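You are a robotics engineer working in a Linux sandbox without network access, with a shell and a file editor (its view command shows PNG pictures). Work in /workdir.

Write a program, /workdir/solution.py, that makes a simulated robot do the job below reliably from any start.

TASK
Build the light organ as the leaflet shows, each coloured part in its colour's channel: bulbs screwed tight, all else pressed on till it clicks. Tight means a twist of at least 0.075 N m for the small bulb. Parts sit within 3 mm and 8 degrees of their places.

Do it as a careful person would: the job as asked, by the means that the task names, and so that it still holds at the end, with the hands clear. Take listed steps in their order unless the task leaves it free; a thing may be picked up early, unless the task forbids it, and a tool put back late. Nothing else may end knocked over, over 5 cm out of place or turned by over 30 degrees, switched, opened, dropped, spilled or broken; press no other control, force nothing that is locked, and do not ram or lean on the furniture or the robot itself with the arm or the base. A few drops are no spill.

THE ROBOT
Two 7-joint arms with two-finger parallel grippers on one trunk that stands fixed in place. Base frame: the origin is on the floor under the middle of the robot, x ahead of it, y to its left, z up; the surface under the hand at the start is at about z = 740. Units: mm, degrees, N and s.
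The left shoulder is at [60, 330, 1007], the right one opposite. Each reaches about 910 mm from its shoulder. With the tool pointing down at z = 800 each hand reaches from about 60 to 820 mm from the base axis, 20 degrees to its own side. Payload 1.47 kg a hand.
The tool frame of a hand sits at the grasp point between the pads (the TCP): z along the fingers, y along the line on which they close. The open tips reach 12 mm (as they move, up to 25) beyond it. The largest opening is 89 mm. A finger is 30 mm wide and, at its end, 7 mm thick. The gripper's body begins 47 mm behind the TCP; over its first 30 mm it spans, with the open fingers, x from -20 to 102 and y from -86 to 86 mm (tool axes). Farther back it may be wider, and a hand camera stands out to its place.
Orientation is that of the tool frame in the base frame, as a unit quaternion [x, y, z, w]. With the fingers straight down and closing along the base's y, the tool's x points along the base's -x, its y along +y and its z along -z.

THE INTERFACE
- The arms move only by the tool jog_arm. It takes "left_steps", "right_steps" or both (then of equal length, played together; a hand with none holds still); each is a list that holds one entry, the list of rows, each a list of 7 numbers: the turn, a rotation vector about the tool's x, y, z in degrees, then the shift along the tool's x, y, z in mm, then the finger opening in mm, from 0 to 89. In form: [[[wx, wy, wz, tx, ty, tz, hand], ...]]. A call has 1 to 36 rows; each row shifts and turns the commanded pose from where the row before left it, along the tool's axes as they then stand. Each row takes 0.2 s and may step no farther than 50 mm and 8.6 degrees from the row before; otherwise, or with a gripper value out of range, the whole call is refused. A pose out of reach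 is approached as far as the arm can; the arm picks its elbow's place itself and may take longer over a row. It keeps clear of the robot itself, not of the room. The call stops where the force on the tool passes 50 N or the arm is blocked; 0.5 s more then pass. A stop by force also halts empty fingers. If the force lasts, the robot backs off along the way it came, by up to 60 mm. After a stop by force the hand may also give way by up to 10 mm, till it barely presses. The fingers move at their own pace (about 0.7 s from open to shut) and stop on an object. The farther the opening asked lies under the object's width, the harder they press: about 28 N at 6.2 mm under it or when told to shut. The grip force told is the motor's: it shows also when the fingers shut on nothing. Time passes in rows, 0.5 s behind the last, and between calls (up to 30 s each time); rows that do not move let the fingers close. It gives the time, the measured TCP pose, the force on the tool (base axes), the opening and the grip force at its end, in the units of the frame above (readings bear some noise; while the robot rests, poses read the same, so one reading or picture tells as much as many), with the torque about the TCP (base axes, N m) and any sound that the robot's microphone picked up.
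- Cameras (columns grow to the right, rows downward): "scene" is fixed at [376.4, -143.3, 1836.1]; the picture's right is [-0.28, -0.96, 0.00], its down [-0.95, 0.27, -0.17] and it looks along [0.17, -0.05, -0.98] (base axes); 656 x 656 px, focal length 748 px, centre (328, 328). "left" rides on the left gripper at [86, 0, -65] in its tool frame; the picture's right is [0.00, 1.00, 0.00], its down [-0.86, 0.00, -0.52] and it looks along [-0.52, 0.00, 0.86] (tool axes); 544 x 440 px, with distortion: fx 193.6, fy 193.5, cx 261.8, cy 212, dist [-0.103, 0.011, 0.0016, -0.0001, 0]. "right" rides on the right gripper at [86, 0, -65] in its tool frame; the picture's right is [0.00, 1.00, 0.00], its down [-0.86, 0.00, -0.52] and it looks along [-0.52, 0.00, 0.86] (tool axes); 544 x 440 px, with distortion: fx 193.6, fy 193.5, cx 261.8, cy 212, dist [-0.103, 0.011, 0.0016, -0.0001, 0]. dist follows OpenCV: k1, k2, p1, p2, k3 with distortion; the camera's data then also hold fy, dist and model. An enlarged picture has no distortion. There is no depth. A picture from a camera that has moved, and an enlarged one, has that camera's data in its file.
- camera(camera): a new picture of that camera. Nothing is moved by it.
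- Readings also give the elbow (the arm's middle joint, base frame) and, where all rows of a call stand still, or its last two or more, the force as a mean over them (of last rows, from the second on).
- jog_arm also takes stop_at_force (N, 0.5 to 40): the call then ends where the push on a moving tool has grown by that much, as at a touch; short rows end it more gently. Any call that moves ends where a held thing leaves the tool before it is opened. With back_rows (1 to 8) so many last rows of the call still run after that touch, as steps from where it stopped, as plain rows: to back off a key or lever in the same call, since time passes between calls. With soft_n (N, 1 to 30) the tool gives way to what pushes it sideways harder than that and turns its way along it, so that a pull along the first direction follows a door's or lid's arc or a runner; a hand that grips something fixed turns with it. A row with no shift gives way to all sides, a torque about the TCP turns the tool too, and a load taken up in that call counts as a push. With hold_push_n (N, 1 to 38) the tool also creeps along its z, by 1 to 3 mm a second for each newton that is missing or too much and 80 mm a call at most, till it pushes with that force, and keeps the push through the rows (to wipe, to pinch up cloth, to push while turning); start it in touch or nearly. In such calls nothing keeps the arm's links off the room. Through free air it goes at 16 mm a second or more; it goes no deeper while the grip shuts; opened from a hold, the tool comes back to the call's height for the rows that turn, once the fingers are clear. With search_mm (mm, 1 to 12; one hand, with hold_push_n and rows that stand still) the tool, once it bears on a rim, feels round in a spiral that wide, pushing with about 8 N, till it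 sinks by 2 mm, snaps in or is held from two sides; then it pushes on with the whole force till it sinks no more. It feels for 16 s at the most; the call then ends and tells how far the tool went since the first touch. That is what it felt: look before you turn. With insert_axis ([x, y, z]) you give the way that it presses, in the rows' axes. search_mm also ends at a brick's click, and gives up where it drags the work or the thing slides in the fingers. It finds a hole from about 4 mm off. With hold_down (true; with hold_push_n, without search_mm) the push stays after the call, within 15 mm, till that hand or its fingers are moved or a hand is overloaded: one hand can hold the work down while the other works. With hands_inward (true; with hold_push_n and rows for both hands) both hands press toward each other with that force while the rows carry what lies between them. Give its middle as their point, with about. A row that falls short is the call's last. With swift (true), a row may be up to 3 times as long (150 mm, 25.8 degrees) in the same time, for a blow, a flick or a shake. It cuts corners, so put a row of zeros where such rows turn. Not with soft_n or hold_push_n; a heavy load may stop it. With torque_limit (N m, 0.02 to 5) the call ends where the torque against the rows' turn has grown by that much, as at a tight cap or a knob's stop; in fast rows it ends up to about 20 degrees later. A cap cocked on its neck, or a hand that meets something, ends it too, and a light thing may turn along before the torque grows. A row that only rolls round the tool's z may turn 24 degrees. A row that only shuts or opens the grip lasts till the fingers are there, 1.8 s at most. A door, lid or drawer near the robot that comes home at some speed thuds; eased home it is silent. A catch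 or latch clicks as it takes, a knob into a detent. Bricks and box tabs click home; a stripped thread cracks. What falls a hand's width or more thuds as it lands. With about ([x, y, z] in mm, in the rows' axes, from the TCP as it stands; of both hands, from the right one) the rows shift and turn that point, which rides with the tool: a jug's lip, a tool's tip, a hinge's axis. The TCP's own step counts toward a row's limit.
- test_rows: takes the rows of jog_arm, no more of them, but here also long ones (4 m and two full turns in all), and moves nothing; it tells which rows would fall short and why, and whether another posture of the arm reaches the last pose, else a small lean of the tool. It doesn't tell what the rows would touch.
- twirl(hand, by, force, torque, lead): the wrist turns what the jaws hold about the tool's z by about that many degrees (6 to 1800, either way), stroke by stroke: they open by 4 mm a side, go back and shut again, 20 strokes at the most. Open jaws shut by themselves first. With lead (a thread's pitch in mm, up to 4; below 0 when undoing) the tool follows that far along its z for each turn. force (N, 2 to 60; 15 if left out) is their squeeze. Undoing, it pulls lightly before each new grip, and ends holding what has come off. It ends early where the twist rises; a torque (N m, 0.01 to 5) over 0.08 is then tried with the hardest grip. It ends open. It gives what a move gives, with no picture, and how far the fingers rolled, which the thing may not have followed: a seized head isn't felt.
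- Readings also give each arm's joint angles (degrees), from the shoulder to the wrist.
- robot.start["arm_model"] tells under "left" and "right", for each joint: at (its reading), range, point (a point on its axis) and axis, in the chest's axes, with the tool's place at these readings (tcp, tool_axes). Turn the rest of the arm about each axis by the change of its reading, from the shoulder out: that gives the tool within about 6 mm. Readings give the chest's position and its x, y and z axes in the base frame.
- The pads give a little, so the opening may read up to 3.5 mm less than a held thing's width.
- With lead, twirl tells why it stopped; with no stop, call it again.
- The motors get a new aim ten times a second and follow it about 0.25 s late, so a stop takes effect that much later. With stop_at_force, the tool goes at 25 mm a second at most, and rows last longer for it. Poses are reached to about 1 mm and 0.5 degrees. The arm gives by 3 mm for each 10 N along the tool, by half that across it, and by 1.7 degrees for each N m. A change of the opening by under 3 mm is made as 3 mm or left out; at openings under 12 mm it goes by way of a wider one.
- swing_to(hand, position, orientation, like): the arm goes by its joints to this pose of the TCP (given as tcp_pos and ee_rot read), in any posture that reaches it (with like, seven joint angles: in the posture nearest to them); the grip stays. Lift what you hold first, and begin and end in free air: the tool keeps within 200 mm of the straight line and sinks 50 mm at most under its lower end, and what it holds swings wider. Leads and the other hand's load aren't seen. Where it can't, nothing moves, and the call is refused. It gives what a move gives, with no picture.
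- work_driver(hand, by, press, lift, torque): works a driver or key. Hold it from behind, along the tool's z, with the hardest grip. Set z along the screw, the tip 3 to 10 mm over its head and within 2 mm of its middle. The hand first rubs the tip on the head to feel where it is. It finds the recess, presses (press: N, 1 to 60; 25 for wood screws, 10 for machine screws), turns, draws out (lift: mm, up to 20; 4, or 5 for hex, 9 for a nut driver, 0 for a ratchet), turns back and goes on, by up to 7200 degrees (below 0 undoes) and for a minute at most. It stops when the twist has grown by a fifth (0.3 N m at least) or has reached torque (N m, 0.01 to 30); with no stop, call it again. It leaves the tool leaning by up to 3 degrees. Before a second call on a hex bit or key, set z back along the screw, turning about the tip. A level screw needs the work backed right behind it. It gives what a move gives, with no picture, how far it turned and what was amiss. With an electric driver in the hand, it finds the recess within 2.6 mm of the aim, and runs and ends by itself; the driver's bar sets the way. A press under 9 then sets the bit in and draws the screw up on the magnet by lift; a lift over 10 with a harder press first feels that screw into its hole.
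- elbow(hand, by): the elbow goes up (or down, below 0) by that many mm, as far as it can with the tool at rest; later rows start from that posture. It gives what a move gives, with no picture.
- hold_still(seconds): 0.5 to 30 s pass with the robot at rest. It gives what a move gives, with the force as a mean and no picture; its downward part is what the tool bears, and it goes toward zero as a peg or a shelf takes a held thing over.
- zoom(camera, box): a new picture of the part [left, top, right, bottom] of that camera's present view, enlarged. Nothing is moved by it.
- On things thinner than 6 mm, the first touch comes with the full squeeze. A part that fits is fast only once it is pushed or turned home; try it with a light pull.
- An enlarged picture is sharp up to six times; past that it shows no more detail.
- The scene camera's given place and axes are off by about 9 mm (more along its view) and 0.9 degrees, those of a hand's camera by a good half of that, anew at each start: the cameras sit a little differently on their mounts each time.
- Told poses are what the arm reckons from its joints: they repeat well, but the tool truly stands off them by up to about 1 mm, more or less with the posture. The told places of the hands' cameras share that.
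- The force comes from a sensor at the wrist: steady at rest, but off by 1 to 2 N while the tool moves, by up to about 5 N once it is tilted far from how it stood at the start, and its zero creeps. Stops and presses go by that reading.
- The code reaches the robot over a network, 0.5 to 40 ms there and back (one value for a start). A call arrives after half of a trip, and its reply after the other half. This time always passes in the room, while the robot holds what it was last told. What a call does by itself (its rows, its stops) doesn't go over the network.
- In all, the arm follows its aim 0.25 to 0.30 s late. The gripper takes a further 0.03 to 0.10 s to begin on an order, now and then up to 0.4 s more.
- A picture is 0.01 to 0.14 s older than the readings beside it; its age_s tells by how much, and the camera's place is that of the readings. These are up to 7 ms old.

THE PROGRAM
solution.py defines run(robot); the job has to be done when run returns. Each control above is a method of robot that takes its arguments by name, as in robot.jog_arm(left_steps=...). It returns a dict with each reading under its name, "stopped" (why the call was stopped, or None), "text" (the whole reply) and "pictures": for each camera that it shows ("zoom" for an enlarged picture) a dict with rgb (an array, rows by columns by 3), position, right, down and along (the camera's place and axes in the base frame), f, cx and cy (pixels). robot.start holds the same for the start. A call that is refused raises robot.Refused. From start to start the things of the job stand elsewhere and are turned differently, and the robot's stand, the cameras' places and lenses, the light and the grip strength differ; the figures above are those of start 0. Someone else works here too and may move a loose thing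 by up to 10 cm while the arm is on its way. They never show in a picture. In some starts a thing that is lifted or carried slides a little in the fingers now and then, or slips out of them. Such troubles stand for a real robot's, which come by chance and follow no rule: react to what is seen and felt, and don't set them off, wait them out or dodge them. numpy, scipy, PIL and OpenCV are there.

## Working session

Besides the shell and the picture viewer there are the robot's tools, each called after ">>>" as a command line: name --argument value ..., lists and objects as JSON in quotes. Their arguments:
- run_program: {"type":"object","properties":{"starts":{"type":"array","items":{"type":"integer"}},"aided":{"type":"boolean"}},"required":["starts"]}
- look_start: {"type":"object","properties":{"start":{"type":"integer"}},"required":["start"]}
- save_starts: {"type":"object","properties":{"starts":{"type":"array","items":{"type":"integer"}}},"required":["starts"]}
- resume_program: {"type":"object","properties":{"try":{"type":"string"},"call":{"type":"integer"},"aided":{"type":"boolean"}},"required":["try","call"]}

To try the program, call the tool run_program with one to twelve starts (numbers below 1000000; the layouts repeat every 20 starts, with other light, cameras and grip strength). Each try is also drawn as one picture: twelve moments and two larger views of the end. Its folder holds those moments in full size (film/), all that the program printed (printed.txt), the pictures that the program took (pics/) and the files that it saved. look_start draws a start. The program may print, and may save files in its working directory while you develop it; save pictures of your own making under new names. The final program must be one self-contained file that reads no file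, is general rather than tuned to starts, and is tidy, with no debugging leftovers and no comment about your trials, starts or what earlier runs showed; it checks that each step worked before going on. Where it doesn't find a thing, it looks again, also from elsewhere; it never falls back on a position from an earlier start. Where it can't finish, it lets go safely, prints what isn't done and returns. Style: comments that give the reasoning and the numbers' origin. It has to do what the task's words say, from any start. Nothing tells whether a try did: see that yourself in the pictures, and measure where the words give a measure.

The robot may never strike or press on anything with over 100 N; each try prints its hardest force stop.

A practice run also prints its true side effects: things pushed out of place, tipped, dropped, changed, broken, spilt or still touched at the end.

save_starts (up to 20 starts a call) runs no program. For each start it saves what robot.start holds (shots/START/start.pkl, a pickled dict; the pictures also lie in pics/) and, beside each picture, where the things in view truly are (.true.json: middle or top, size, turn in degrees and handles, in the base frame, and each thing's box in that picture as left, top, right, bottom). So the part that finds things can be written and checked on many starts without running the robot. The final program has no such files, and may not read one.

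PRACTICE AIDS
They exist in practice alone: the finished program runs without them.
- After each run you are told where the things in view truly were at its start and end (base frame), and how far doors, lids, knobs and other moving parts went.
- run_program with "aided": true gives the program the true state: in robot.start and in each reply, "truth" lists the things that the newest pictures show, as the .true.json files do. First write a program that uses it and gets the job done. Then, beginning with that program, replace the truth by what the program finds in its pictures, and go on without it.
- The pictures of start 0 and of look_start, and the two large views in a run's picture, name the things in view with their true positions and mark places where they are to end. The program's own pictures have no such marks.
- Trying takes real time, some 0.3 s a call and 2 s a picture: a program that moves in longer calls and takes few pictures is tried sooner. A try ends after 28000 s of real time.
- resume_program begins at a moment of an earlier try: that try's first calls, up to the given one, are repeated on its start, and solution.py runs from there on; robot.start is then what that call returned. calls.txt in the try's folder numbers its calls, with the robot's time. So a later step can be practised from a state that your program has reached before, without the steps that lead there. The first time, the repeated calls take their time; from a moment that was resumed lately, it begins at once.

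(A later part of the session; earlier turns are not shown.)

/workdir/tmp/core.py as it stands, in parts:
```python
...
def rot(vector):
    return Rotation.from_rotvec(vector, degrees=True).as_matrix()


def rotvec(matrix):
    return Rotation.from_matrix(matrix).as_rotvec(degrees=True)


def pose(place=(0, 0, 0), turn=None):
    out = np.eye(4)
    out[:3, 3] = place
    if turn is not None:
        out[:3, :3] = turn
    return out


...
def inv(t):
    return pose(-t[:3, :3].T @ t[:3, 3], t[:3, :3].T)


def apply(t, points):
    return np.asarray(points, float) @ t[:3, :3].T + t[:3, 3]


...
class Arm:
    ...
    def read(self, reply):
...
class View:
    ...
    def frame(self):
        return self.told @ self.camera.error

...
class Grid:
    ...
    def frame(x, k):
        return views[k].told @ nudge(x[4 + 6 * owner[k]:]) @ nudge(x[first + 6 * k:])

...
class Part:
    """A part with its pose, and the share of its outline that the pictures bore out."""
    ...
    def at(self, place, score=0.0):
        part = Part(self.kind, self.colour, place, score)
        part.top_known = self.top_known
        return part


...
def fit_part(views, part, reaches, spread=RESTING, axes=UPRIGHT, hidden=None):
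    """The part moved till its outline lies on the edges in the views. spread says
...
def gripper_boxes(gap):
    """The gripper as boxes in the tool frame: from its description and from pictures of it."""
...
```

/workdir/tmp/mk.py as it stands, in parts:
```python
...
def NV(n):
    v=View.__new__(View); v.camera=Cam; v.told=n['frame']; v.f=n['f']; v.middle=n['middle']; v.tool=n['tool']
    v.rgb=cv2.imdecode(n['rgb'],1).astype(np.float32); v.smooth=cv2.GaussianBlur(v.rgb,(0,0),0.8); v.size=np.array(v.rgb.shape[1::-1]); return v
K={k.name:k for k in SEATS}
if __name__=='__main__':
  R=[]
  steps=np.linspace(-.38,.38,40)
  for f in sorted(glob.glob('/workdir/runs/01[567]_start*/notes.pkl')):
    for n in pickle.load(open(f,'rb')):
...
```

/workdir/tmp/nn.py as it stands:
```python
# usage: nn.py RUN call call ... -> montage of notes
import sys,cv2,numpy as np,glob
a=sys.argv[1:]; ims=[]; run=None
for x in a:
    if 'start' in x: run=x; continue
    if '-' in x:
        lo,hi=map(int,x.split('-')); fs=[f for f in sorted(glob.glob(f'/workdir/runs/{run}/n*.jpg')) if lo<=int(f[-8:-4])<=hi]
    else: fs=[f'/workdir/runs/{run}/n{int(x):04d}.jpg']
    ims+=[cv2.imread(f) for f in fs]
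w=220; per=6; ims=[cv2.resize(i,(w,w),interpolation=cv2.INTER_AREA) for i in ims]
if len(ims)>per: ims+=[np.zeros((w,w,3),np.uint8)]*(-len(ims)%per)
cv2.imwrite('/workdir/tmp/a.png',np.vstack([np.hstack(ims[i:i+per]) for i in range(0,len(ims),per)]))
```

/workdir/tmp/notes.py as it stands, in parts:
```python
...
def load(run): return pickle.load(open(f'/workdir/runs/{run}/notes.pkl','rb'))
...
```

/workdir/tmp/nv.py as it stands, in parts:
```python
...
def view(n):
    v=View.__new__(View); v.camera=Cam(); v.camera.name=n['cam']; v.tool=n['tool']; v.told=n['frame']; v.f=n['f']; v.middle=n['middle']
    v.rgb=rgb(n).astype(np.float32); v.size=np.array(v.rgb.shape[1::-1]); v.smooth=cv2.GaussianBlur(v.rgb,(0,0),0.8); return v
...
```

```bash
cd /workdir; grep -E "^The |While|Stopped|AGAIN|NOT HOME|Traceback|Error|^  \[|MISSING" runs/018_start*/log.txt | sed 's/runs.018_//; s/.log.txt//' | cut -c1-200
```

```text
start20:The fuse of the red channel: the fingers closed to 0.0 mm instead of 38
start20:MISSING []
start21:The fuse of the yellow channel: it does not come to lie so that it can be taken
start21:The fuse of the blue channel: it does not come to lie so that it can be taken
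start21:The relay of the blue channel: the fingers closed to 0.0 mm instead of 19
start21:  AGAIN @908
start21:MISSING []
start22:The fuse of the red channel: the fingers met something on their way down
start22:The fuse of the blue channel: the fingers met something on their way down
start22:MISSING []
start23:The fader cap of the red channel: the right arm fell short by 53 mm: None
start23:The bulb of the red channel: it is not where it was
start23:MISSING []
start24:  [729 heard] thud
start24:MISSING []
start25:The fuse of the blue channel: it is not where it was
start25:The bulb of the blue channel: it is not where it was
start25:  AGAIN @695
start25:  AGAIN @765
start25:The filter card of the yellow channel: it is not where it was
start25:The filter card of the yellow channel: it is not where it was
start25:The filter card of the yellow channel: it is not where it was
start25:The filter card of the yellow channel: it is not where it was
start25:The filter card of the yellow channel: it is not where it was
start25:The filter card of the yellow channel: it is not where it was
start25:Stopped not every filter card could be fitted
start25:Traceback (most recent call last):
start25:MISSING [('filter card', 1), ('dome', 0), ('dome', 1), ('dome', 2)]
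start26:The fuse of the blue channel: it is not where it was
start26:The fader cap of the blue channel: it is nowhere to be seen
start26:The fader cap of the blue channel: it is nowhere to be seen
start26:The fader cap of the blue channel: it is nowhere to be seen
start26:The fader cap of the blue channel: it is nowhere to be seen
start26:The fader cap of the blue channel: it is nowhere to be seen
start26:The fader cap of the blue channel: it is nowhere to be seen
start26:Stopped not every fader cap could be fitted
start26:Traceback (most recent call last):
start26:MISSING [('fader cap', 2), ('bulb', 0), ('bulb', 1), ('bulb', 2), ('filter card', 0), ('filter card', 1), ('filter card', 2), ('dome', 0), ('dome', 1), ('dome', 2)]
start27:  NOT HOME @312
start27:  [315 jog_arm t=482.3] stopped in row 3 (right hand): the held thing left the tool; the commanded pose is now the measured one
start27:The relay of the yellow channel: it has slipped out of the fingers
start27:The relay of the yellow channel: the fingers closed to 23.9 mm instead of 18
start27:The relay of the yellow channel: the right arm fell short by 8 mm: None
start27:  [923 jog_arm t=1646.0] stopped in row 10 (left hand): the held thing left the tool; the commanded pose is now the measured one
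start27:The filter card of the red channel: it has slipped out of the fingers
start27:  [997 jog_arm t=1752.0] stopped in row 3 (right hand): the force on the tool passed its limit at 50 N (the readings are from after the stop); the commanded pose is now the measured one
start27:  [1130 jog_arm t=1955.9] stopped in row 3 (right hand): the force on the tool passed its limit at 50 N (the readings are from after the stop); the commanded pose is now the measured one
start27:MISSING []
start28:MISSING []
start29:  [898 jog_arm t=1660.0] stopped in row 4 (right hand): the held thing left the tool; the commanded pose is now the measured one
start29:The dome of the yellow channel: it has slipped out of the fingers
start29:MISSING []
start30:MISSING []
start31:The fuse of the blue channel: the fingers closed to 0.0 mm instead of 10
start31:The fader cap of the yellow channel: the left arm cannot swing there: it found no way there; nothing moved
start31:The fader cap of the yellow channel: the fingers closed to 24.5 mm instead of 17
start31:The fader cap of the yellow channel: the fingers closed to 24.8 mm instead of 18
start31:The fader cap of the yellow channel: the fingers closed to 24.5 mm instead of 18
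start31:The fader cap of the yellow channel: the fingers closed to 24.5 mm instead of 17
start31:The fader cap of the yellow channel: it is not where it was
start31:The fader cap of the blue channel: it does not come to lie so that it can be taken
start31:Stopped not every fader cap could be fitted
start31:Traceback (most recent call last):
start31:MISSING [('fader cap', 1), ('bulb', 0), ('bulb', 1), ('bulb', 2), ('filter card', 0), ('filter card', 1), ('filter card', 2), ('dome', 0), ('dome', 1), ('dome', 2)]
```

```bash
cd /workdir && grep -v "^   \|over\|board\|^$" runs/018_start25/log.txt | sed -n '1,14p;/^filter card 1/,$p' | cut -c1-170 | head -60; echo; grep -v "^   \|over\|board\|^$" runs/018_start26/log.txt | sed -n '1,14p;/^fader cap 2/,$p' | cut -c1-170 | head -40
```

```text
  cal right -150 0.97 @14
  cal right -75 0.98 @16
  cal right 0 0.96 @18
  cal right 75 1 @20
  cal right 150 1 @22
  cal left -150 1 @25
  cal left -60 1 @27
  cal left 0 0.99 @29
  cal left 60 0.97 @31
  cal left 150 1 @33
  spread 0.62 0.74 0.79 0.73 0.8 0.47 0.65 0.69 0.72 0.82 @34
  counted 9 [('relay', [407.0, -106.0], np.float64(0.87)), ('relay', [349.0, -137.0], np.float64(0.87)), ('relay', [566.0, 7.0], np.float64(0.79)), ('fuse', [774.0, -74.0
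fuse 0 t=46.3 @44
  candidates 774,-74:0.67 547,54:0.62 421,-276:0.62 713,-31:0.56 505,327:0.37 650,261:0.36 595,192:0.37 645,192:0.36 595,248:0.35 @44
filter card 1 t=1463.2 @807
  candidates 707,-457:0.25 582,134:0.16 530,175:0.12 529,228:0.12 @847
  aside 0.37 0.3 [-0.0 1.0 0.1] 0.29 [1.3 -12.1 -20.5] @852
The filter card of the yellow channel: it is not where it was
  SETBACK  @852
  survey 0.58 [0.4 0.1 0.0] @871
filter card 1 t=1548.3 @871
  candidates 582,133:0.17 529,176:0.13 548,225:0.12 @909
  aside 0.12 0.08 [-1.0 -0.0 -0.0] 0.24 [-53.4 -11.4 3.7] @914
The filter card of the yellow channel: it is not where it was
  SETBACK  @914
  survey 0.58 [-0.0 -0.0 0.0] @934
filter card 1 t=1636.3 @934
  candidates 582,133:-0.01 548,174:0.13 530,227:0.12 @972
  aside 0.13 0.1 [-1.0 0.0 -0.0] 0.27 [-9.4 -52.1 0.1] @977
The filter card of the yellow channel: it is not where it was
  SETBACK  @977
  survey 0.58 [0.0 -0.0 0.0] @997
filter card 1 t=1725.0 @997
  candidates 581,134:-0.00 548,174:-0.02 530,227:0.12 @1035
  aside 0.18 0.13 [-1.0 0.0 0.0] 0.21 [-6.0 1.2 -6.7] @1040
The filter card of the yellow channel: it is not where it was
  SETBACK  @1040
  survey 0.58 [-0.0 0.0 0.0] @1059
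filter card 1 t=1809.4 @1059
  candidates 589,120:0.14 547,173:-0.02 530,226:-0.03 @1097
  aside 0.2 0.06 [-1.0 0.0 0.0] None None @1102
The filter card of the yellow channel: it is not where it was
  SETBACK  @1102
  survey 0.58 [-0.0 -0.0 0.0] @1122
filter card 1 t=1898.8 @1122
  candidates 707,-457:0.15 590,120:-0.02 548,174:-0.02 548,226:0.12 @1160
  aside 0.32 0.28 [0.0 1.0 0.1] None None @1165
The filter card of the yellow channel: it is not where it was
  SETBACK  @1165
  survey 0.58 [0.0 -0.0 0.1] @1184
filter card 2 t=1981.9 @1184
  candidates 716,-426:0.68 @1184
  fetch right 0 skew 0 play 5 clash 0 @1186
  load l by r 1 [0.1 -0.0 0.6] [0.2 0.6 0.0] @1207
  load r by l 0.9 [-0.5 0.0 0.3] [0.1 0.3 -0.1] @1214
  load r by r 0.81 [1.2 -0.1 1.2] [0.9 -1.0 -0.2] @1215
  load r by r 0.8 [1.3 -0.0 1.6] [0.6 -0.2 -0.0] @1222
Stopped not every filter card could be fitted
Traceback (most recent call last):
  File "solution.py", line 2112, in body

  cal right -150 1 @14
  cal right -75 0.95 @16
  cal right 0 0.02 @18
  cal right 75 0.05 @20
  cal right 150 0.95 @22
  cal left -150 0.95 @25
  cal left -60 1 @27
  cal left 0 0.96 @29
  cal left 60 0.99 @31
  cal left 150 1 @33
  spread 0.5 0.77 0.83 0.23 0.28 0.49 0.37 0.51 @34
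  counted 10 [('blue filter card', [383.0, -253.0], np.float64(0.6)), ('fuse', [439.0, 28.0], np.float64(0.67)), ('fuse', [505.0, 94.0], np.float64(0.67)), ('fuse', [591.
fuse 0 t=46.5 @44
  candidates 439,28:0.67 505,94:0.67 591,306:0.67 529,-135:0.56 593,193:0.36 @44
fader cap 2 t=718.7 @471
  candidates @511
The fader cap of the blue channel: it is nowhere to be seen
  SETBACK  @511
  survey 1 [-0.4 -0.6 -0.0] @529
fader cap 2 t=794.1 @529
  candidates @567
The fader cap of the blue channel: it is nowhere to be seen
  SETBACK  @567
  survey 1 [-0.0 -0.0 -0.0] @585
fader cap 2 t=868.8 @585
  candidates @623
The fader cap of the blue channel: it is nowhere to be seen
  SETBACK  @623
  survey 1 [-0.0 0.0 0.0] @641
fader cap 2 t=940.0 @641
  candidates @679
The fader cap of the blue channel: it is nowhere to be seen
  SETBACK  @679
  survey 1 [0.0 0.0 -0.0] @697
fader cap 2 t=1015.5 @697
  candidates @735
The fader cap of the blue channel: it is nowhere to be seen
  SETBACK  @735
  survey 1 [-0.0 0.0 0.0] @753
fader cap 2 t=1086.8 @753
```

```bash
cd /workdir && grep -v "^   \|over\|board\|^$" runs/018_start31/log.txt | sed -n '1,14p;/^fader cap 1/,$p' | cut -c1-170 | head -90
```

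```text
  cal right -150 0.75 @14
  cal right -75 0.88 @16
  cal right 0 0.93 @18
  cal right 75 1 @20
  cal right 150 0.99 @22
  cal left -60 1 @25
  cal left 0 0.99 @27
  cal left 60 0.99 @29
  spread 0.36 0.39 0.28 0.62 0.29 1.07 0.51 1.14 @30
  counted 11 [('yellow filter card', [458.0, -388.0], np.float64(0.64)), ('bulb', [1014.0, -249.0], np.float64(0.36)), ('bulb', [1013.0, -368.0], np.float64(0.35)), ('fus
fuse 0 t=40.3 @40
  candidates 445,28:0.63 441,-78:0.55 739,-28:0.52 @40
  load r by r 0.65 [1.0 -0.2 1.0] [-0.1 -0.0 0.1] @52
fuse 1 t=113.6 @84
fader cap 1 t=628.0 @415
The fader cap of the yellow channel: the left arm cannot swing there: it found no way there; nothing moved
  SETBACK  @415
  survey 1 [-0.1 0.6 0.0] @435
fader cap 1 t=649.5 @435
  candidates 540,192:0.43 600,136:0.39 @473
  aside 0.55 0.41 [-1.0 0.0 -0.0] 0.62 [-3.4 0.4 4.9] @479
  fetch right 0 skew 0 play 5 clash 0 @480
The fader cap of the yellow channel: the fingers closed to 24.5 mm instead of 17
  SETBACK  @485
  survey 1 [-0.0 -0.0 0.0] @505
fader cap 1 t=754.7 @505
  candidates 540,192:0.28 601,137:0.37 @543
  aside 0.55 0.43 [-0.0 -0.0 1.0] 0.58 [0.1 2.3 4.0] @548
  fetch left 0 skew 0 play 5 clash 0 @549
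The fader cap of the yellow channel: the fingers closed to 24.8 mm instead of 18
  SETBACK  @552
  survey 1 [0.0 0.0 0.0] @571
fader cap 1 t=853.4 @571
  candidates 540,192:0.29 600,137:0.26 @609
  aside 0.54 0.41 [-0.0 0.0 1.0] 0.57 [-0.2 2.1 3.8] @614
  fetch left 0 skew 0 play 5 clash 0 @615
The fader cap of the yellow channel: the fingers closed to 24.5 mm instead of 18
  SETBACK  @618
  survey 1 [0.0 0.0 0.0] @638
fader cap 1 t=951.3 @638
  candidates 540,194:0.14 600,137:0.26 @676
  aside 0.56 0.46 [-0.0 0.0 1.0] 0.63 [-1.1 1.5 3.2] @681
  fetch left 0 skew 0 play 5 clash 0 @682
The fader cap of the yellow channel: the fingers closed to 24.5 mm instead of 17
  SETBACK  @685
  survey 1 [0.0 -0.0 0.0] @704
fader cap 1 t=1047.9 @704
  candidates 540,193:0.15 601,138:0.07 @742
  aside 0.57 0.44 [-1.0 -0.0 -0.0] 0.57 [0.2 3.2 4.8] @747
  fetch left 10 skew 0 play 5 clash 0 @748
  survey 1 [0.0 0.0 -0.0] @770
  candidates 601,138:0.09 @808
  aside 0.52 0.39 [-0.0 -0.0 1.0] 0.6 [0.4 2.0 3.8] @813
  fetch left 0 skew 0 play 5 clash 0 @814
  survey 1 [-0.0 -0.0 0.0] @835
  candidates 475,38:0.28 @873
The fader cap of the yellow channel: it is not where it was
  SETBACK  @875
  survey 1 [0.0 0.0 0.0] @895
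fader cap 2 t=1313.1 @895
  candidates 631,-589:0.87 @895
  marks [([0, 0, 1], 1.01), ([-1, 1, 0], 0.04), ([-1, -1, 0], 0.05)] @897
The fader cap of the blue channel: it does not come to lie so that it can be taken
  SETBACK  @905
  survey 1 [0.0 -0.0 0.0] @924
fader cap 2 t=1359.6 @924
  candidates 631,-589:0.71 @924
  marks [([0, 0, 1], 1.01), ([-1, 1, 0], 0.03), ([-1, -1, 0], 0.05)] @926
  load r by l 0.88 [1.4 0.0 0.3] [0.0 -1.0 0.0] @941
  load r by r 0.9 [0.1 -0.0 0.5] [-0.0 -0.1 0.0] @942
  load r by r 0.89 [0.2 -0.0 0.6] [0.0 -0.2 -0.0] @949
Stopped not every fader cap could be fitted
Traceback (most recent call last):
  File "solution.py", line 2112, in body
  File "solution.py", line 2021, in build
<run_path>.Setback: not every fader cap could be fitted
MISSING [('fader cap', 1), ('bulb', 0), ('bulb', 1), ('bulb', 2), ('filter card', 0), ('filter card', 1), ('filter card', 2), ('dome', 0), ('dome', 1), ('dome', 2)]
END t=1454.7 @986
```

```bash
cd /workdir && sed -n '/^fuse 1/,/^relay 0/p' runs/018_start21/log.txt | grep -v "^   \|board\|^$" | cut -c1-170; echo; sed -n '/^fuse 0/,/^relay 0/p' runs/018_start22/log.txt | grep -v "^   \|board\|^$" | cut -c1-170; echo;  sed -n '/^fader cap 0/,/^fader cap 1/p' runs/018_start23/log.txt | grep -v "^   \|board\|^$" | cut -c1-170; grep counted runs/018_start*/log.txt | sed 's/np.float64//g' | cut -c1-420
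```

```text
fuse 1 t=108.2 @78
  candidates 466,14:0.61 599,-81:0.51 @78
The fuse of the yellow channel: it does not come to lie so that it can be taken
  SETBACK  @86
  survey 1 [0.9 0.7 -0.0] @106
fuse 1 t=152.9 @106
  candidates 466,14:0.46 599,-81:0.51 @106
  load r by r 0.44 [1.6 -0.0 1.5] [-0.1 -0.0 0.1] @119
fuse 2 t=210.5 @142
  candidates 466,14:0.46 @142
The fuse of the blue channel: it does not come to lie so that it can be taken
  SETBACK  @150
  survey 1 [1.3 0.8 -0.0] @169
fuse 2 t=254.8 @169
  candidates 466,14:0.31 @169
  load r by r 0.72 [0.6 -0.3 0.5] [-0.1 -0.0 -0.1] @183
relay 0 t=319.3 @205

fuse 0 t=46.3 @44
  candidates 604,-106:0.75 724,-323:0.72 432,-154:0.62 @44
  fetch right 10 skew 0 play 2.5 clash 4 @48
  touched 6.14 @50
The fuse of the red channel: the fingers met something on their way down
  SETBACK  @50
  survey 1 [-0.0 -0.0 -0.0] @69
fuse 0 t=96.4 @69
  candidates 604,-106:0.60 724,-323:0.72 432,-155:0.61 @69
  load r by r 0.42 [1.4 0.0 1.8] [0.1 -0.1 -0.1] @84
fuse 1 t=166.1 @114
  candidates 604,-106:0.60 432,-155:0.61 @114
  load r by r 0.42 [1.0 0.0 1.0] [-0.0 -0.0 0.0] @126
fuse 2 t=214.8 @151
  candidates 604,-106:0.60 @151
  fetch right 0 skew 0 play 2.5 clash 8 @155
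  touched 7.48 @159
The fuse of the blue channel: the fingers met something on their way down
  SETBACK  @159
  survey 1 [1.5 -0.5 0.0] @179
fuse 2 t=249.3 @179
  candidates 604,-106:0.46 1035,-476:0.36 @179
  fetch right 0 skew 0 play 2.5 clash 0 @183
  load r by r 0.55 [-0.2 -0.1 -0.1] [0.4 -0.0 -0.4] @206
relay 0 t=345.9 @239

fader cap 0 t=502.1 @334
  candidates 871,-506:0.90 @334
  fetch right 50 skew -20 play 2.5 clash 0 @336
  marks [([1, 1, 0], 0.04), ([0, 0, 1], 0.98)] @350
  load r by l 0.96 [-1.4 0.0 -1.7] [0.0 -0.3 0.0] @359
  load r by r 0.92 [0.5 -0.0 1.1] [-0.0 -0.0 0.0] @360
The fader cap of the red channel: the right arm fell short by 53 mm: None
  SETBACK  @365
  survey 1 [-0.6 0.1 0.0] @389
fader cap 0 t=592.1 @389
  candidates 421,1:0.87 @389
  marks [([1, 1, 0], 0.04), ([-1, 1, 0], 0.04), ([0, 0, 1], 1.0)] @391
  load r by l 0.94 [-1.3 0.0 -0.6] [0.0 -0.0 -0.0] @402
  load r by r 0.93 [-0.2 0.0 0.3] [0.0 -0.1 -0.0] @403
  load r by r 0.91 [-0.0 0.0 0.5] [-0.0 -0.0 0.0] @410
fader cap 1 t=663.4 @429
runs/018_start20/log.txt:  counted 12 [('fuse', [594.0, 194.0], (0.35))] @44
runs/018_start21/log.txt:  counted 12 [('relay', [187.0, -600.0], (0.47))] @44
runs/018_start22/log.txt:  counted 12 [('fuse', [1033.0, -455.0], (0.38)), ('yellow fader cap', [541.0, 138.0], (0.42))] @44
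runs/018_start23/log.txt:  counted 12 [('fuse', [644.0, 190.0], (0.42)), ('fuse', [594.0, 247.0], (0.41)), ('fuse', [603.0, 211.0], (0.38)), ('fuse', [644.0, 247.0], (0.36))] @44
runs/018_start24/log.txt:  counted 12 [('fuse', [595.0, 191.0], (0.35))] @44
runs/018_start25/log.txt:  counted 9 [('relay', [407.0, -106.0], (0.87)), ('relay', [349.0, -137.0], (0.87)), ('relay', [566.0, 7.0], (0.79)), ('fuse', [774.0, -74.0], (0.67)), ('relay', [411.0, -286.0], (0.73)), ('fuse', [547.0, 54.0], (0.62)), ('fuse', [421.0, -276.0], (0.62)), ('fuse', [713.0, -31.0], (0.56)), ('fuse', [595.0, 192.0], (0.37)), ('fuse', [505.0, 327.0], (0.37)), ('fuse', [645.0, 192.0], (0.36)), ('f
runs/018_start26/log.txt:  counted 10 [('blue filter card', [383.0, -253.0], (0.6)), ('fuse', [439.0, 28.0], (0.67)), ('fuse', [505.0, 94.0], (0.67)), ('fuse', [591.0, 306.0], (0.67)), ('fuse', [529.0, -135.0], (0.56)), ('bulb', [522.0, 311.0], (0.36)), ('fuse', [593.0, 193.0], (0.36))] @44
runs/018_start27/log.txt:  counted 12 [] @40
runs/018_start28/log.txt:  counted 12 [('fuse', [595.0, 192.0], (0.38)), ('fuse', [595.0, 248.0], (0.36)), ('red fader cap', [1038.0, -338.0], (0.38))] @44
runs/018_start29/log.txt:  counted 10 [('relay', [735.0, -63.0], (0.88)), ('relay', [423.0, -7.0], (0.86)), ('relay', [717.0, -5.0], (0.77)), ('fuse', [591.0, 47.0], (0.64)), ('fuse', [361.0, -85.0], (0.61)), ('relay', [185.0, -498.0], (0.64)), ('fuse', [488.0, 115.0], (0.49))] @44
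runs/018_start30/log.txt:  counted 12 [('fuse', [1038.0, -471.0], (0.41)), ('fuse', [1036.0, -435.0], (0.39))] @44
runs/018_start31/log.txt:  counted 11 [('yellow filter card', [458.0, -388.0], (0.64)), ('bulb', [1014.0, -249.0], (0.36)), ('bulb', [1013.0, -368.0], (0.35)), ('fuse', [1028.0, -319.0], (0.39)), ('fuse', [1033.0, -146.0], (0.37))] @40
```

```bash
cd /workdir && sed -n '/^relay 1/,/^relay 2/p' runs/018_start27/log.txt | cut -c1-170; sed -n '/^filter card 0/,/^dome 0/p' runs/018_start27/log.txt | grep "press\|held\|light\|\[[0-9]* jog" | cut -c1-150
```

```text
relay 1 t=364.3 @239
  candidates 591,-14:0.90 460,-131:0.89 @239
  marks [([1, 0, 0], 0.06), ([0, 0, 1], 0.04), ([0, 1, 0], 0.07)] @243
  marks [([-1, 0, 0], 0.06), ([0, 0, 1], 0.05), ([0, -1, 0], 1.17)] @245
  load l by r 0.83 [0.4 0.1 -3.7] [-0.0 -9.9 -0.0] @258
  load r by l 0.94 [1.1 -0.0 1.4] [-0.0 0.3 0.0] @265
  load r by r 0.67 [-0.7 -0.1 -0.5] [0.2 -0.1 -0.2] @266
  board 0.91 [0.3 -0.3 1.0] 0.1 @269
  board 0.72 [-0.3 0.1 1.0] -0.01 @272
  load r by r 0.7 [-0.6 -0.1 -0.6] [0.2 -0.1 -0.2] @273
   over [-2.0 1.2] 21.25 [0.0 0.0 0.0] @276
   light [-1.7 1.9] 14.65 [-0.4 0.1 7.3] @282
   held False [-1.7 1.9] 14.55 [-1.4 -0.6 3.2] @290
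   press 1.86 -> -3.34 at 37.3 False @308
  NOT HOME @312
  [315 jog_arm t=482.3] stopped in row 3 (right hand): the held thing left the tool; the commanded pose is now the measured one
The relay of the yellow channel: it has slipped out of the fingers
  SETBACK  @315
  survey 1 [0.3 -0.8 -0.0] @334
relay 1 t=499.3 @334
  candidates 460,-131:0.89 634,-158:0.53L @340
  fetch right 30 skew 0 play 5 clash 67 @341
  touched 2.92 @345
The relay of the yellow channel: the fingers closed to 23.9 mm instead of 18
  SETBACK  @347
  survey 1 [-0.2 -0.0 -0.0] @367
relay 1 t=554.5 @367
  candidates 460,-131:0.89 634,-158:0.32L @373
  marks [([1, 1, 0], 0.07), ([0, 0, 1], 0.05), ([-1, 1, 0], 1.06)] @375
  load l by r 0.95 [1.3 0.0 -0.3] [-0.0 2.7 0.0] @384
  load r by l 0.99 [0.7 -0.0 0.5] [-0.0 -0.2 0.0] @391
  load r by r 0.75 [-0.1 0.0 0.3] [-0.1 -0.1 0.1] @392
  board 0.88 [1.2 -0.2 -0.1] -0 @395
  board 0.74 [-0.4 0.1 -0.0] 0 @398
  load r by r 0.43 [0.6 -0.0 0.8] [0.0 0.0 -0.0] @399
The relay of the yellow channel: the right arm fell short by 8 mm: None
  SETBACK  @403
  survey 1 [0.9 -0.0 -0.0] @427
relay 1 t=659.7 @427
  candidates 420,-16:0.67 631,-168:0.45L @433
  fetch right 20 skew 0 play 2.5 clash 1 @434
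  survey 1 [-0.0 0.0 -0.0] @455
  candidates 419,-96:0.89 420,-16:0.67 @455
  marks [([1, 0, 0], 0.07), ([0, 0, 1], 0.04), ([0, 1, 0], 0.06)] @457
  marks [([-1, 0, 0], 0.06), ([0, 0, 1], 0.04), ([0, -1, 0], 1.07)] @459
  load l by r 0.99 [-0.4 -0.0 -2.0] [0.0 0.4 0.0] @468
  load r by l 1 [0.9 -0.0 -0.2] [-0.0 0.1 0.0] @475
  load r by r 0.86 [-0.1 0.0 0.2] [-0.1 -0.0 0.1] @476
  board 0.87 [1.1 -0.0 -0.3] 0.01 @479
  board 0.69 [0.0 0.1 -0.2] -0.01 @482
  load r by r 0.85 [0.1 0.0 0.1] [-0.1 0.0 0.1] @483
   over [-1.6 0.9] 20.89 [0.0 0.0 0.0] @487
   light [-2.0 1.1] 11.29 [-0.3 -0.1 7.2] @492
   held False [-2.5 1.5] 11.19 [-1.6 0.1 4.8] @501
   press 0.36 -> -0.84 at 25.1 True @514
relay 2 t=814.9 @519
  [923 jog_arm t=1646.0] stopped in row 10 (left hand): the held thing left the tool; the commanded pose is now the measured one
   light [-1.8 1.9] 30.92 [-0.6 0.1 6.5] @972
   held False [-1.8 1.8] 27.81 [-2.0 -0.6 5.0] @983
  [997 jog_arm t=1752.0] stopped in row 3 (right hand): the force on the tool passed its limit at 50 N (the readings are from after the stop); the com
   press 3.46 -> -0.14 at 0.1 True @997
   light [-2.1 1.7] 30.66 [0.2 0.1 6.7] @1033
   held False [-2.1 1.7] 27.76 [0.9 0.9 3.4] @1043
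   press 3.36 -> -0.34 at 14.5 True @1054
   light [-2.2 1.9] 30.7 [0.1 0.3 6.4] @1108
   held False [-2.1 1.9] 28.2 [0.2 1.9 2.6] @1118
  [1130 jog_arm t=1955.9] stopped in row 3 (right hand): the force on the tool passed its limit at 50 N (the readings are from after the stop); the co
   press 3.76 -> -0.14 at -0.1 True @1130
```

```bash
cd /workdir && python3 tmp/nn.py 018_start27 240-275 340-347 && sed -n '358,367p' runs/018_start23/calls.txt | cut -c1-200; ls runs/018_start23 | head -50 | tr '\n' ' '
```

```text
358 553.3 s jog_arm
359 553.3 s zoom
360 553.4 s zoom
361 557.1 s jog_arm
362 560.2 s jog_arm
363 561.0 s jog_arm
364 561.7 s jog_arm
365 562.5 s jog_arm
366 563.8 s jog_arm
367 565.1 s jog_arm
calls.txt film film.png log.txt n0046.jpg n0059.jpg n0081.jpg n0083.jpg n0094.jpg n0116.jpg n0118.jpg n0121.jpg n0133.jpg n0155.jpg n0158.jpg n0160.jpg n0168.jpg n0176.jpg n0177.jpg n0184.jpg n0212.jpg n0214.jpg n0219.jpg n0221.jpg n0229.jpg n0236.jpg n0237.jpg n0245.jpg n0275.jpg n0278.jpg n0280.jpg n0282.jpg n0289.jpg n0296.jpg n0297.jpg n0304.jpg n0334.jpg n0336.jpg n0350.jpg n0352.jpg n0359.jpg n0360.jpg n0391.jpg n0394.jpg n0402.jpg n0403.jpg n0410.jpg n0429.jpg n0431.jpg n0443.jpg 
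```

View /workdir/tmp/a.png

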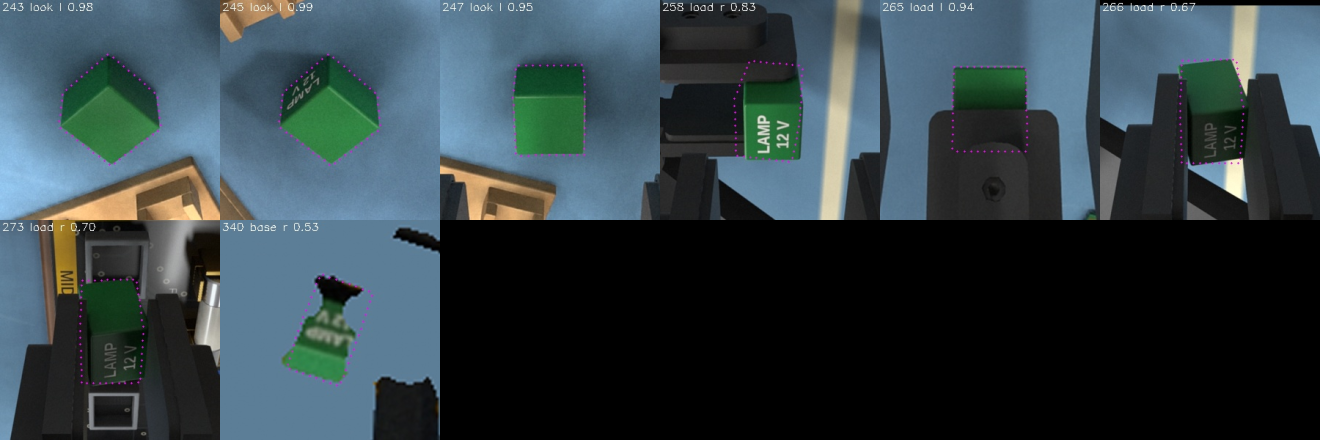

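```bash
cd /workdir && sed -n '/^dome 1/,/^dome 2/p' runs/018_start29/log.txt | cut -c1-170; grep -B6 -A8 "heard" runs/018_start24/log.txt | cut -c1-170; grep -B6 -A8 "923 jog" runs/018_start27/log.txt | cut -c1-170; grep -B8 -A3 AGAIN runs/018_start2[15]/log.txt | cut -c14-150
cat > tmp/ho.py <<'EOF'
exec(open('/workdir/tmp/mk.py').read().split("if __name__")[0])
def hid(tool,gap,only):
    boxes, into = gripper_boxes(gap)[3:] + np.array([[-1.0], [1.0]]), inv(tool)
    def hidden(view, places):
        eye, ends = apply(into, view.frame[:3, 3]), apply(into, places)
        rays = ends - eye + 1e-9
        bounds = (boxes[:, :, None] - eye) / rays
        enter, leave = bounds.min(1).max(-1), bounds.max(1).min(-1)
        return ((enter < leave) & (leave > 0)&((enter<1)|(not only))).any(0)
    return hidden
cases=[]
for f in sorted(glob.glob('/workdir/runs/01[568]_start*/notes.pkl')):
    L={int(m[3]):(np.array(m[1].split(),float),np.array(m[2].split(),float)) for m in re.findall(r'load l by r (\S+) \[(.*?)\] \[(.*?)\] @(\d+)',open(f.replace('notes.pkl','log.txt')).read())}
    for n in pickle.load(open(f,'rb')):
        if n['tag']=='load' and n['n'] in L:
            tool,gap=n['tools']['left']; d,r=L[n['n']]; fit=inv(tool)@n['pose']
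            n['guess']=pose(fit[:3,3]-d,rot(-r)@fit[:3,:3]); n['run']=f.split('/')[3]; n['d']=d; n['r']=r; cases.append(n)
pickle.dump(cases,open('/workdir/tmp/ho.pkl','wb'))
import collections
R=collections.defaultdict(list)
for n in cases:
    v=NV(n); tool,gap=n['tools']['left']; load=Part(K[n['kind']],n['colour'],n['guess']); out=[]
    for only in (0,1):
        fit=fit_part([v],load.at(tool@load.pose),(4,3,2,1.5),(3,.4,3,.4,5,.4),tool[:3,:3],hid(tool,gap,only))
        p=inv(tool)@fit.pose; out+=[fit.score,*(p[:3,3]-load.centre)[[0,2]],rotvec(p[:3,:3]@load.pose[:3,:3].T)[1]]
    R[n['kind']].append(out)
    if abs(n['r'][1])>4 or abs(out[7])>4 or out[4]<0.65: print(n['run'],n['n'],n['kind'],'used',round(n['score'],2),n['d'],n['r'][1],np.array(out))
for k,v in R.items(): v=np.array(v); print(k,len(v),np.median(v,0),1.48*np.median(abs(v-np.median(v,0)),0))
EOF
python3 tmp/ho.py
```

```text
dome 1 t=1645.3 @891
  candidates 812,-509:0.81 @891
  fetch right 20 skew 0 play 5 clash 0 @894
  [898 jog_arm t=1660.0] stopped in row 4 (right hand): the held thing left the tool; the commanded pose is now the measured one
The dome of the yellow channel: it has slipped out of the fingers
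  SETBACK  @898
  survey 0.82 [0.6 -0.8 0.1] @917
dome 1 t=1679.5 @917
  candidates 806,-513:0.67 @917
  fetch right 20 skew 0 play 5 clash 0 @919
  aside 0.49 0.69 [-0.0 1.0 0.0] False False @934
  load l by r 0.42 [-0.1 -0.5 -0.3] [0.0 -1.3 0.1] @941
  load r by l 0.71 [0.4 0.2 0.3] [-0.3 2.1 -0.1] @948
  load r by r 0.26 [-1.0 0.1 -0.1] [-0.1 -0.9 -0.0] @949
  board 0.93 [0.4 -0.5 0.2] -0.04 @953
  board 1 [0.1 0.0 0.2] -0.04 @956
  load r by r 0.55 [-0.5 0.4 0.1] [-0.4 -0.1 -0.1] @957
   over [0.1 2.3] 42.08 [0.0 0.0 0.0] @961
   light [-0.1 2.4] 33.37 [-0.2 -0.2 6.3] @964
   held True [-0.6 1.4] 32.27 [-1.7 0.3 3.2] @969
   press -0.11 -> -0.11 at 0 True @974
dome 2 t=1789.0 @976
   held True [2.0 -1.6] 23.9 [0.0 -0.2 0.8] @705
   press -0.16 -> -0.16 at 0 True @710
filter card 1 t=1310.8 @712
  candidates 564,-400:0.80 @712
  aside 0.64 0.5 [0.0 1.0 0.1] 0.67 [-0.1 0.7 1.4] @717
  fetch right 0 skew 0 play 5 clash 0 @717
  [729 heard] thud
  survey 0.99 [-1.0 2.4 0.0] @739
  candidates 424,-19:0.57 @739
  load l by r 0.91 [1.6 -0.0 1.0] [0.3 1.3 0.1] @749
  load r by l 0.83 [-0.7 0.0 -1.6] [-0.1 0.6 -0.0] @756
  load r by r 0.8 [1.0 -0.4 1.0] [0.0 -0.8 -0.9] @757
  board 0.98 [-0.6 1.0 0.3] -0.03 @760
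  board 0.81 [0.1 -0.0 0.6] 0 @763
  load r by r 0.77 [1.1 -0.6 1.2] [-0.1 -0.7 -1.0] @764
   held False [1.9 -1.4] 34.55 [-0.6 0.4 2.7] @892
   twirl 874 the twist at the wrist rose to the torque asked for None @894
   press -0.14 -> -0.14 at 0 False @898
filter card 0 t=1600.4 @900
  candidates 354,-437:0.70 @900
  fetch right 0 skew 0 play 5 clash 0 @902
  [923 jog_arm t=1646.0] stopped in row 10 (left hand): the held thing left the tool; the commanded pose is now the measured one
The filter card of the red channel: it has slipped out of the fingers
  SETBACK  @923
  survey 1 [-2.0 -2.5 -0.0] @942
filter card 0 t=1665.1 @942
  candidates 422,3:0.65 @942
  load l by r 1 [1.0 0.0 -1.0] [0.0 -1.0 0.0] @951
  load r by l 0.9 [0.6 0.0 -1.5] [0.1 0.1 -0.0] @958
  load r by r 0.72 [0.4 0.6 0.1] [-0.4 -0.7 1.1] @959
t21/log.txt-  candidates 441,-485:0.57 @868
t21/log.txt-  fetch right 0 skew 0 play 5 clash 0 @870
t21/log.txt-  load l by r 0.98 [0.1 0.0 0.7] [0.0 0.4 0.0] @892
t21/log.txt-  load r by l 0.87 [-0.9 0.1 1.1] [0.0 -0.3 0.0] @900
t21/log.txt-  load r by r 0.75 [0.3 -0.3 -0.2] [0.3 -1.1 -0.5] @901
t21/log.txt-  board 0.96 [-0.1 -0.0 -0.2] 0.02 @904
t21/log.txt-  board 0.83 [-0.1 0.1 -0.1] 0.02 @907
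t21/log.txt-  load r by r 0.79 [2.9 -0.3 3.3] [0.4 0.9 -0.5] @908
t21/log.txt:  AGAIN @908
t21/log.txt-  load r by l 0.7 [1.1 0.3 4.6] [0.2 1.4 -0.0] @911
t21/log.txt-  load r by r 0.79 [0.4 -0.4 -0.1] [0.2 -0.9 -0.6] @912
t21/log.txt-  board 0.96 [0.2 0.0 0.2] -0.01 @915

t25/log.txt-  load r by l 0.68 [0.2 -0.0 -5.4] [0.0 0.2 0.0] @670
t25/log.txt-  load r by r 0.1 [3.4 -0.0 3.4] [-0.1 0.1 -0.0] @671
t25/log.txt-  board 0.97 [0.1 -0.4 -0.0] -0 @674
t25/log.txt-  board 0.87 [-0.0 -0.1 -0.0] -0.03 @677
t25/log.txt-  load r by r 0.48 [4.5 -0.0 4.8] [0.0 -0.1 -0.0] @678
t25/log.txt-   over [-1.0 0.6] 54.23 [0.0 0.0 0.0] @682
t25/log.txt-   light [0.7 0.2] 44.53 [-1.0 0.1 7.7] @686
t25/log.txt-   search [5.8 -7.3] 44.33 [6.5 -4.6 8.3] @691
t25/log.txt:  AGAIN @695
t25/log.txt-  load r by l 0.77 [-0.3 0.0 7.5] [-0.0 3.6 0.0] @699
t25/log.txt-  load r by r 0.51 [1.8 0.0 2.3] [-0.1 0.1 0.0] @700
t25/log.txt-  board 0.98 [5.8 -5.6 0.0] -2.81 @703

t25/log.txt-  candidates 491,-500:0.73 @726
t25/log.txt-  fetch right 0 skew 0 play 5 clash 0 @728
t25/log.txt-  load l by r 1 [0.9 0.0 -0.3] [0.0 -0.3 0.0] @750
t25/log.txt-  load r by l 0.9 [0.1 0.0 -1.2] [0.0 0.2 -0.1] @757
t25/log.txt-  load r by r 0.84 [1.3 0.2 1.4] [-0.2 -0.9 0.3] @758
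t25/log.txt-  board 1 [0.5 -0.4 0.4] -0.36 @761
t25/log.txt-  board 0.93 [-0.1 0.0 0.2] 0 @764
t25/log.txt-  load r by r 0.79 [4.4 0.2 4.9] [-0.3 0.9 0.3] @765
t25/log.txt:  AGAIN @765
t25/log.txt-  load r by l 0.8 [-0.2 0.5 6.7] [0.5 -0.6 -0.0] @768
t25/log.txt-  load r by r 0.86 [1.1 0.2 0.8] [-0.6 -1.1 0.2] @769
t25/log.txt-  board 0.99 [0.2 -0.1 0.3] -0 @772
015_start0 939 dome used 0.39 [-2.  -0.1 -0.7] -0.9 [ 0.37 -1.85  0.16 -1.36  0.45 -1.92  0.73 -2.45]
015_start1 170 relay used 0.87 [-2.2 -0.1  4.2] 4.4 [ 0.85 -2.1   4.16  4.55  0.88 -2.15  4.22  3.85]
015_start1 1007 dome used 0.44 [-1.8 -0.2 -1.7] -0.1 [ 0.44 -1.83 -1.69 -0.16  0.47 -1.83 -0.64  0.43]
015_start10 1478 dome used 0.47 [ 1.  -0.5 -2.8] 0.3 [ 0.46  1.01 -2.77  0.27  0.55  1.05 -2.39 -1.13]
015_start12 1011 dome used 0.42 [ 1.  -0.7  2.1] -7.2 [ 0.42  0.93  1.73 -5.94  0.44  0.63  0.6  -3.16]
015_start13 970 dome used 0.42 [ 0.2 -0.4  0.4] -0.3 [ 0.43  0.24  0.33  0.07  0.52  0.26  0.36 -0.65]
015_start3 994 dome used 0.38 [-2.5 -0.8  1.2] -1.8 [ 0.39 -2.53  1.16 -1.5   0.46 -2.66  1.15 -1.94]
015_start4 950 dome used 0.41 [-1.7 -0.8  3.1] -10.4 [ 0.37 -1.62  0.56 -1.48  0.46 -1.73  0.6  -2.05]
015_start5 201 relay used 0.9 [-0.3 -0.  -2.4] -12.5 [ 0.    2.48 -1.9  -0.4   0.96  2.66 -2.09  0.4 ]
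015_start5 944 dome used 0.46 [ 3.7 -0.3  0.4] -6.6 [ 0.46  3.67  0.19 -5.94  0.51  3.36 -0.2  -5.79]
015_start6 1678 dome used 0.49 [ 2.8 -0.3 -1.5] -1.5 [ 0.49  2.85 -1.49 -1.41  0.57  2.6  -1.67 -1.88]
015_start7 1022 dome used 0.4 [-2.4 -0.1 -1.3] 0.7 [ 0.41 -2.4  -1.31  0.86  0.41 -2.39 -0.71  2.41]
015_start8 564 bulb used 0.93 [1.6 0.  1.3] 2.7 [0.92 1.55 1.29 2.74 0.83 1.73 0.92 4.01]
015_start8 958 dome used 0.43 [-0.1 -0.8  0.3] -4.5 [ 0.38 -0.05 -0.64 -1.45  0.47 -0.35 -0.95 -0.63]
015_start9 317 relay used 0.99 [ 0.6 -0.   0.3] 5.1 [0.99 0.6  0.3  5.1  0.98 0.61 0.25 4.97]
015_start9 913 dome used 0.39 [-0.1 -0.4 -0.9] -1.4 [ 0.39 -0.09 -0.9  -1.58  0.5  -0.39 -0.29 -4.41]
016_start10 979 dome used 0.45 [ 1.3 -0.5 -0.9] -11.1 [  0.45   1.25  -0.9  -11.09   0.56   0.81  -2.39  -6.81]
016_start11 189 relay used 0.88 [ 1.   0.1 -2.6] -11.4 [ 0.    0.29 -1.84  0.23  0.98  0.24 -1.79 -0.08]
016_start11 957 dome used 0.44 [ 1.9 -0.5 -0.6] -4.9 [ 0.44  1.93 -0.55 -5.14  0.55  1.83 -0.7  -4.96]
016_start14 1106 dome used 0.46 [-1.4 -0.6  1.3] -1.9 [ 0.42 -1.45  0.72  0.51  0.52 -1.49  1.19 -1.81]
016_start15 965 dome used 0.42 [-1.2 -0.7  0.4] -8.1 [ 0.42 -1.2   0.38 -7.96  0.54 -1.39 -0.17 -6.28]
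016_start17 261 relay used 0.94 [ 2.7  0.1 -2.6] 11.4 [ 0.    3.09 -1.18  1.57  0.96  3.15 -1.27  0.61]
016_start17 999 dome used 0.42 [ 1.9 -0.5  0.3] -8.6 [ 0.42  1.96  0.34 -8.74  0.5   1.36 -2.   -1.69]
016_start18 158 relay used 0.95 [2.2 0.  2. ] 5.5 [0.94 2.17 2.01 5.49 0.96 2.43 2.02 5.17]
016_start18 927 dome used 0.42 [ 0.8 -0.5 -1.5] 1.5 [ 0.42  0.77 -1.51  1.58  0.49  0.63 -1.62  1.16]
016_start19 1019 dome used 0.42 [-1.1 -0.5  0.9] -5.6 [ 0.42 -1.07  0.88 -5.54  0.49 -1.22  1.   -6.04]
016_start2 953 dome used 0.39 [-2.  -0.7 -0.4] -2.7 [ 0.39 -2.05 -0.46 -2.39  0.49 -2.13 -0.45 -1.93]
016_start6 989 dome used 0.39 [ 1.  -0.5  0.6] -8.1 [ 0.4   1.02  0.53 -7.93  0.45  0.8  -1.18 -2.78]
016_start7 976 dome used 0.35 [-1.3 -0.5  2.3] -10.6 [  0.35  -1.35   2.29 -10.65   0.38  -1.47   1.82  -8.52]
018_start20 282 relay used 0.97 [ 0.6  0.1 -3.3] 13.2 [ 0.    0.78 -1.59  0.08  0.94  0.79 -1.51 -0.04]
018_start20 995 dome used 0.46 [ 0.2 -0.7  0.6] -6.6 [ 0.46  0.16  0.58 -6.54  0.55 -0.25  0.1  -5.49]
018_start21 1026 dome used 0.44 [-1.3 -0.7  3.2] -10.5 [ 0.38 -1.09  0.3   0.34  0.45 -1.2   0.55 -1.62]
018_start22 1049 dome used 0.37 [-2.5 -0.6 -0.1] -1.1 [ 0.37 -2.53 -0.2  -0.74  0.46 -2.65  0.18 -2.54]
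018_start23 289 relay used 0.98 [ 2.1  0.  -2.4] 12.2 [ 0.    2.48 -0.69  0.48  0.97  3.01 -0.82 -0.13]
018_start23 1012 dome used 0.43 [ 1.7 -0.4 -0.9] -2.2 [ 0.43  1.48 -1.81  0.91  0.51  1.43 -1.21 -1.68]
018_start24 943 dome used 0.43 [ 2.  -0.3  1.9] -2.9 [ 0.44  2.01  1.94 -3.16  0.51  1.65  1.   -0.92]
018_start25 663 bulb used 0.89 [-1.   0.1  9.8] 28.9 [ 0.05  2.8   5.02  1.29  0.05  1.9  -0.45 -0.1 ]
018_start27 258 relay used 0.83 [ 0.4  0.1 -3.7] -9.9 [ 0.    0.3  -3.57  0.96  0.97  0.18 -3.39  0.27]
018_start27 740 bulb used 0.81 [ 0.3 -0.1  4.7] 6.3 [ 0.81  0.27  4.57  6.89  0.71  0.15  3.32 11.76]
018_start27 1210 dome used 0.37 [ 1.3 -0.6 -0. ] -3.7 [ 0.37  1.28  0.03 -3.8   0.46  1.17 -0.23 -3.69]
018_start28 983 dome used 0.45 [ 1.5 -0.5  2.2] -5.8 [ 0.45  1.52  2.61 -7.09  0.55  1.31  2.18 -6.21]
018_start29 333 relay used 0.95 [ 0.9  0.1 -2.5] 12.9 [ 0.    1.16 -0.79  0.91  0.98  1.41 -0.81  0.19]
018_start29 941 dome used 0.42 [-0.1 -0.5 -0.3] -1.3 [ 0.42 -0.15 -0.3  -1.35  0.49 -0.25 -0.43 -1.5 ]
018_start30 977 dome used 0.48 [ 0.  -0.6  0.3] -3.6 [ 0.48 -0.02  0.3  -3.54  0.53 -0.12  0.27 -4.45]
relay 106 [ 0.97  0.11 -0.21  0.68  0.96  0.26 -0.22  0.16] [0.03 1.84 0.95 0.4  0.02 2.14 1.04 0.37]
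bulb 99 [ 0.98 -0.18 -0.07 -0.32  0.85 -0.04 -0.33  0.41] [0.01 1.98 0.99 1.04 0.02 2.06 1.1  0.4 ]
filter card 98 [ 1.    0.88 -0.19 -0.32  0.95  0.23 -0.33 -0.4 ] [0.   0.73 0.87 0.97 0.02 0.61 0.87 0.88]
dome 89 [ 0.82  0.23  0.11 -0.49  0.79  0.01 -0.13 -0.75] [0.08 1.84 1.04 0.74 0.07 1.79 1.1  0.87]
fader cap 2 [ 0.86  0.28 -0.05 -0.06  0.92  1.4  -0.18  0.54] [0.02 0.55 1.41 1.11 0.02 2.66 1.51 0.17]
```

```bash
cd /workdir && python3 tmp/nn.py 018_start30 970-995 018_start29 893-957 018_start25 655-700
```

```text
(no output)
```

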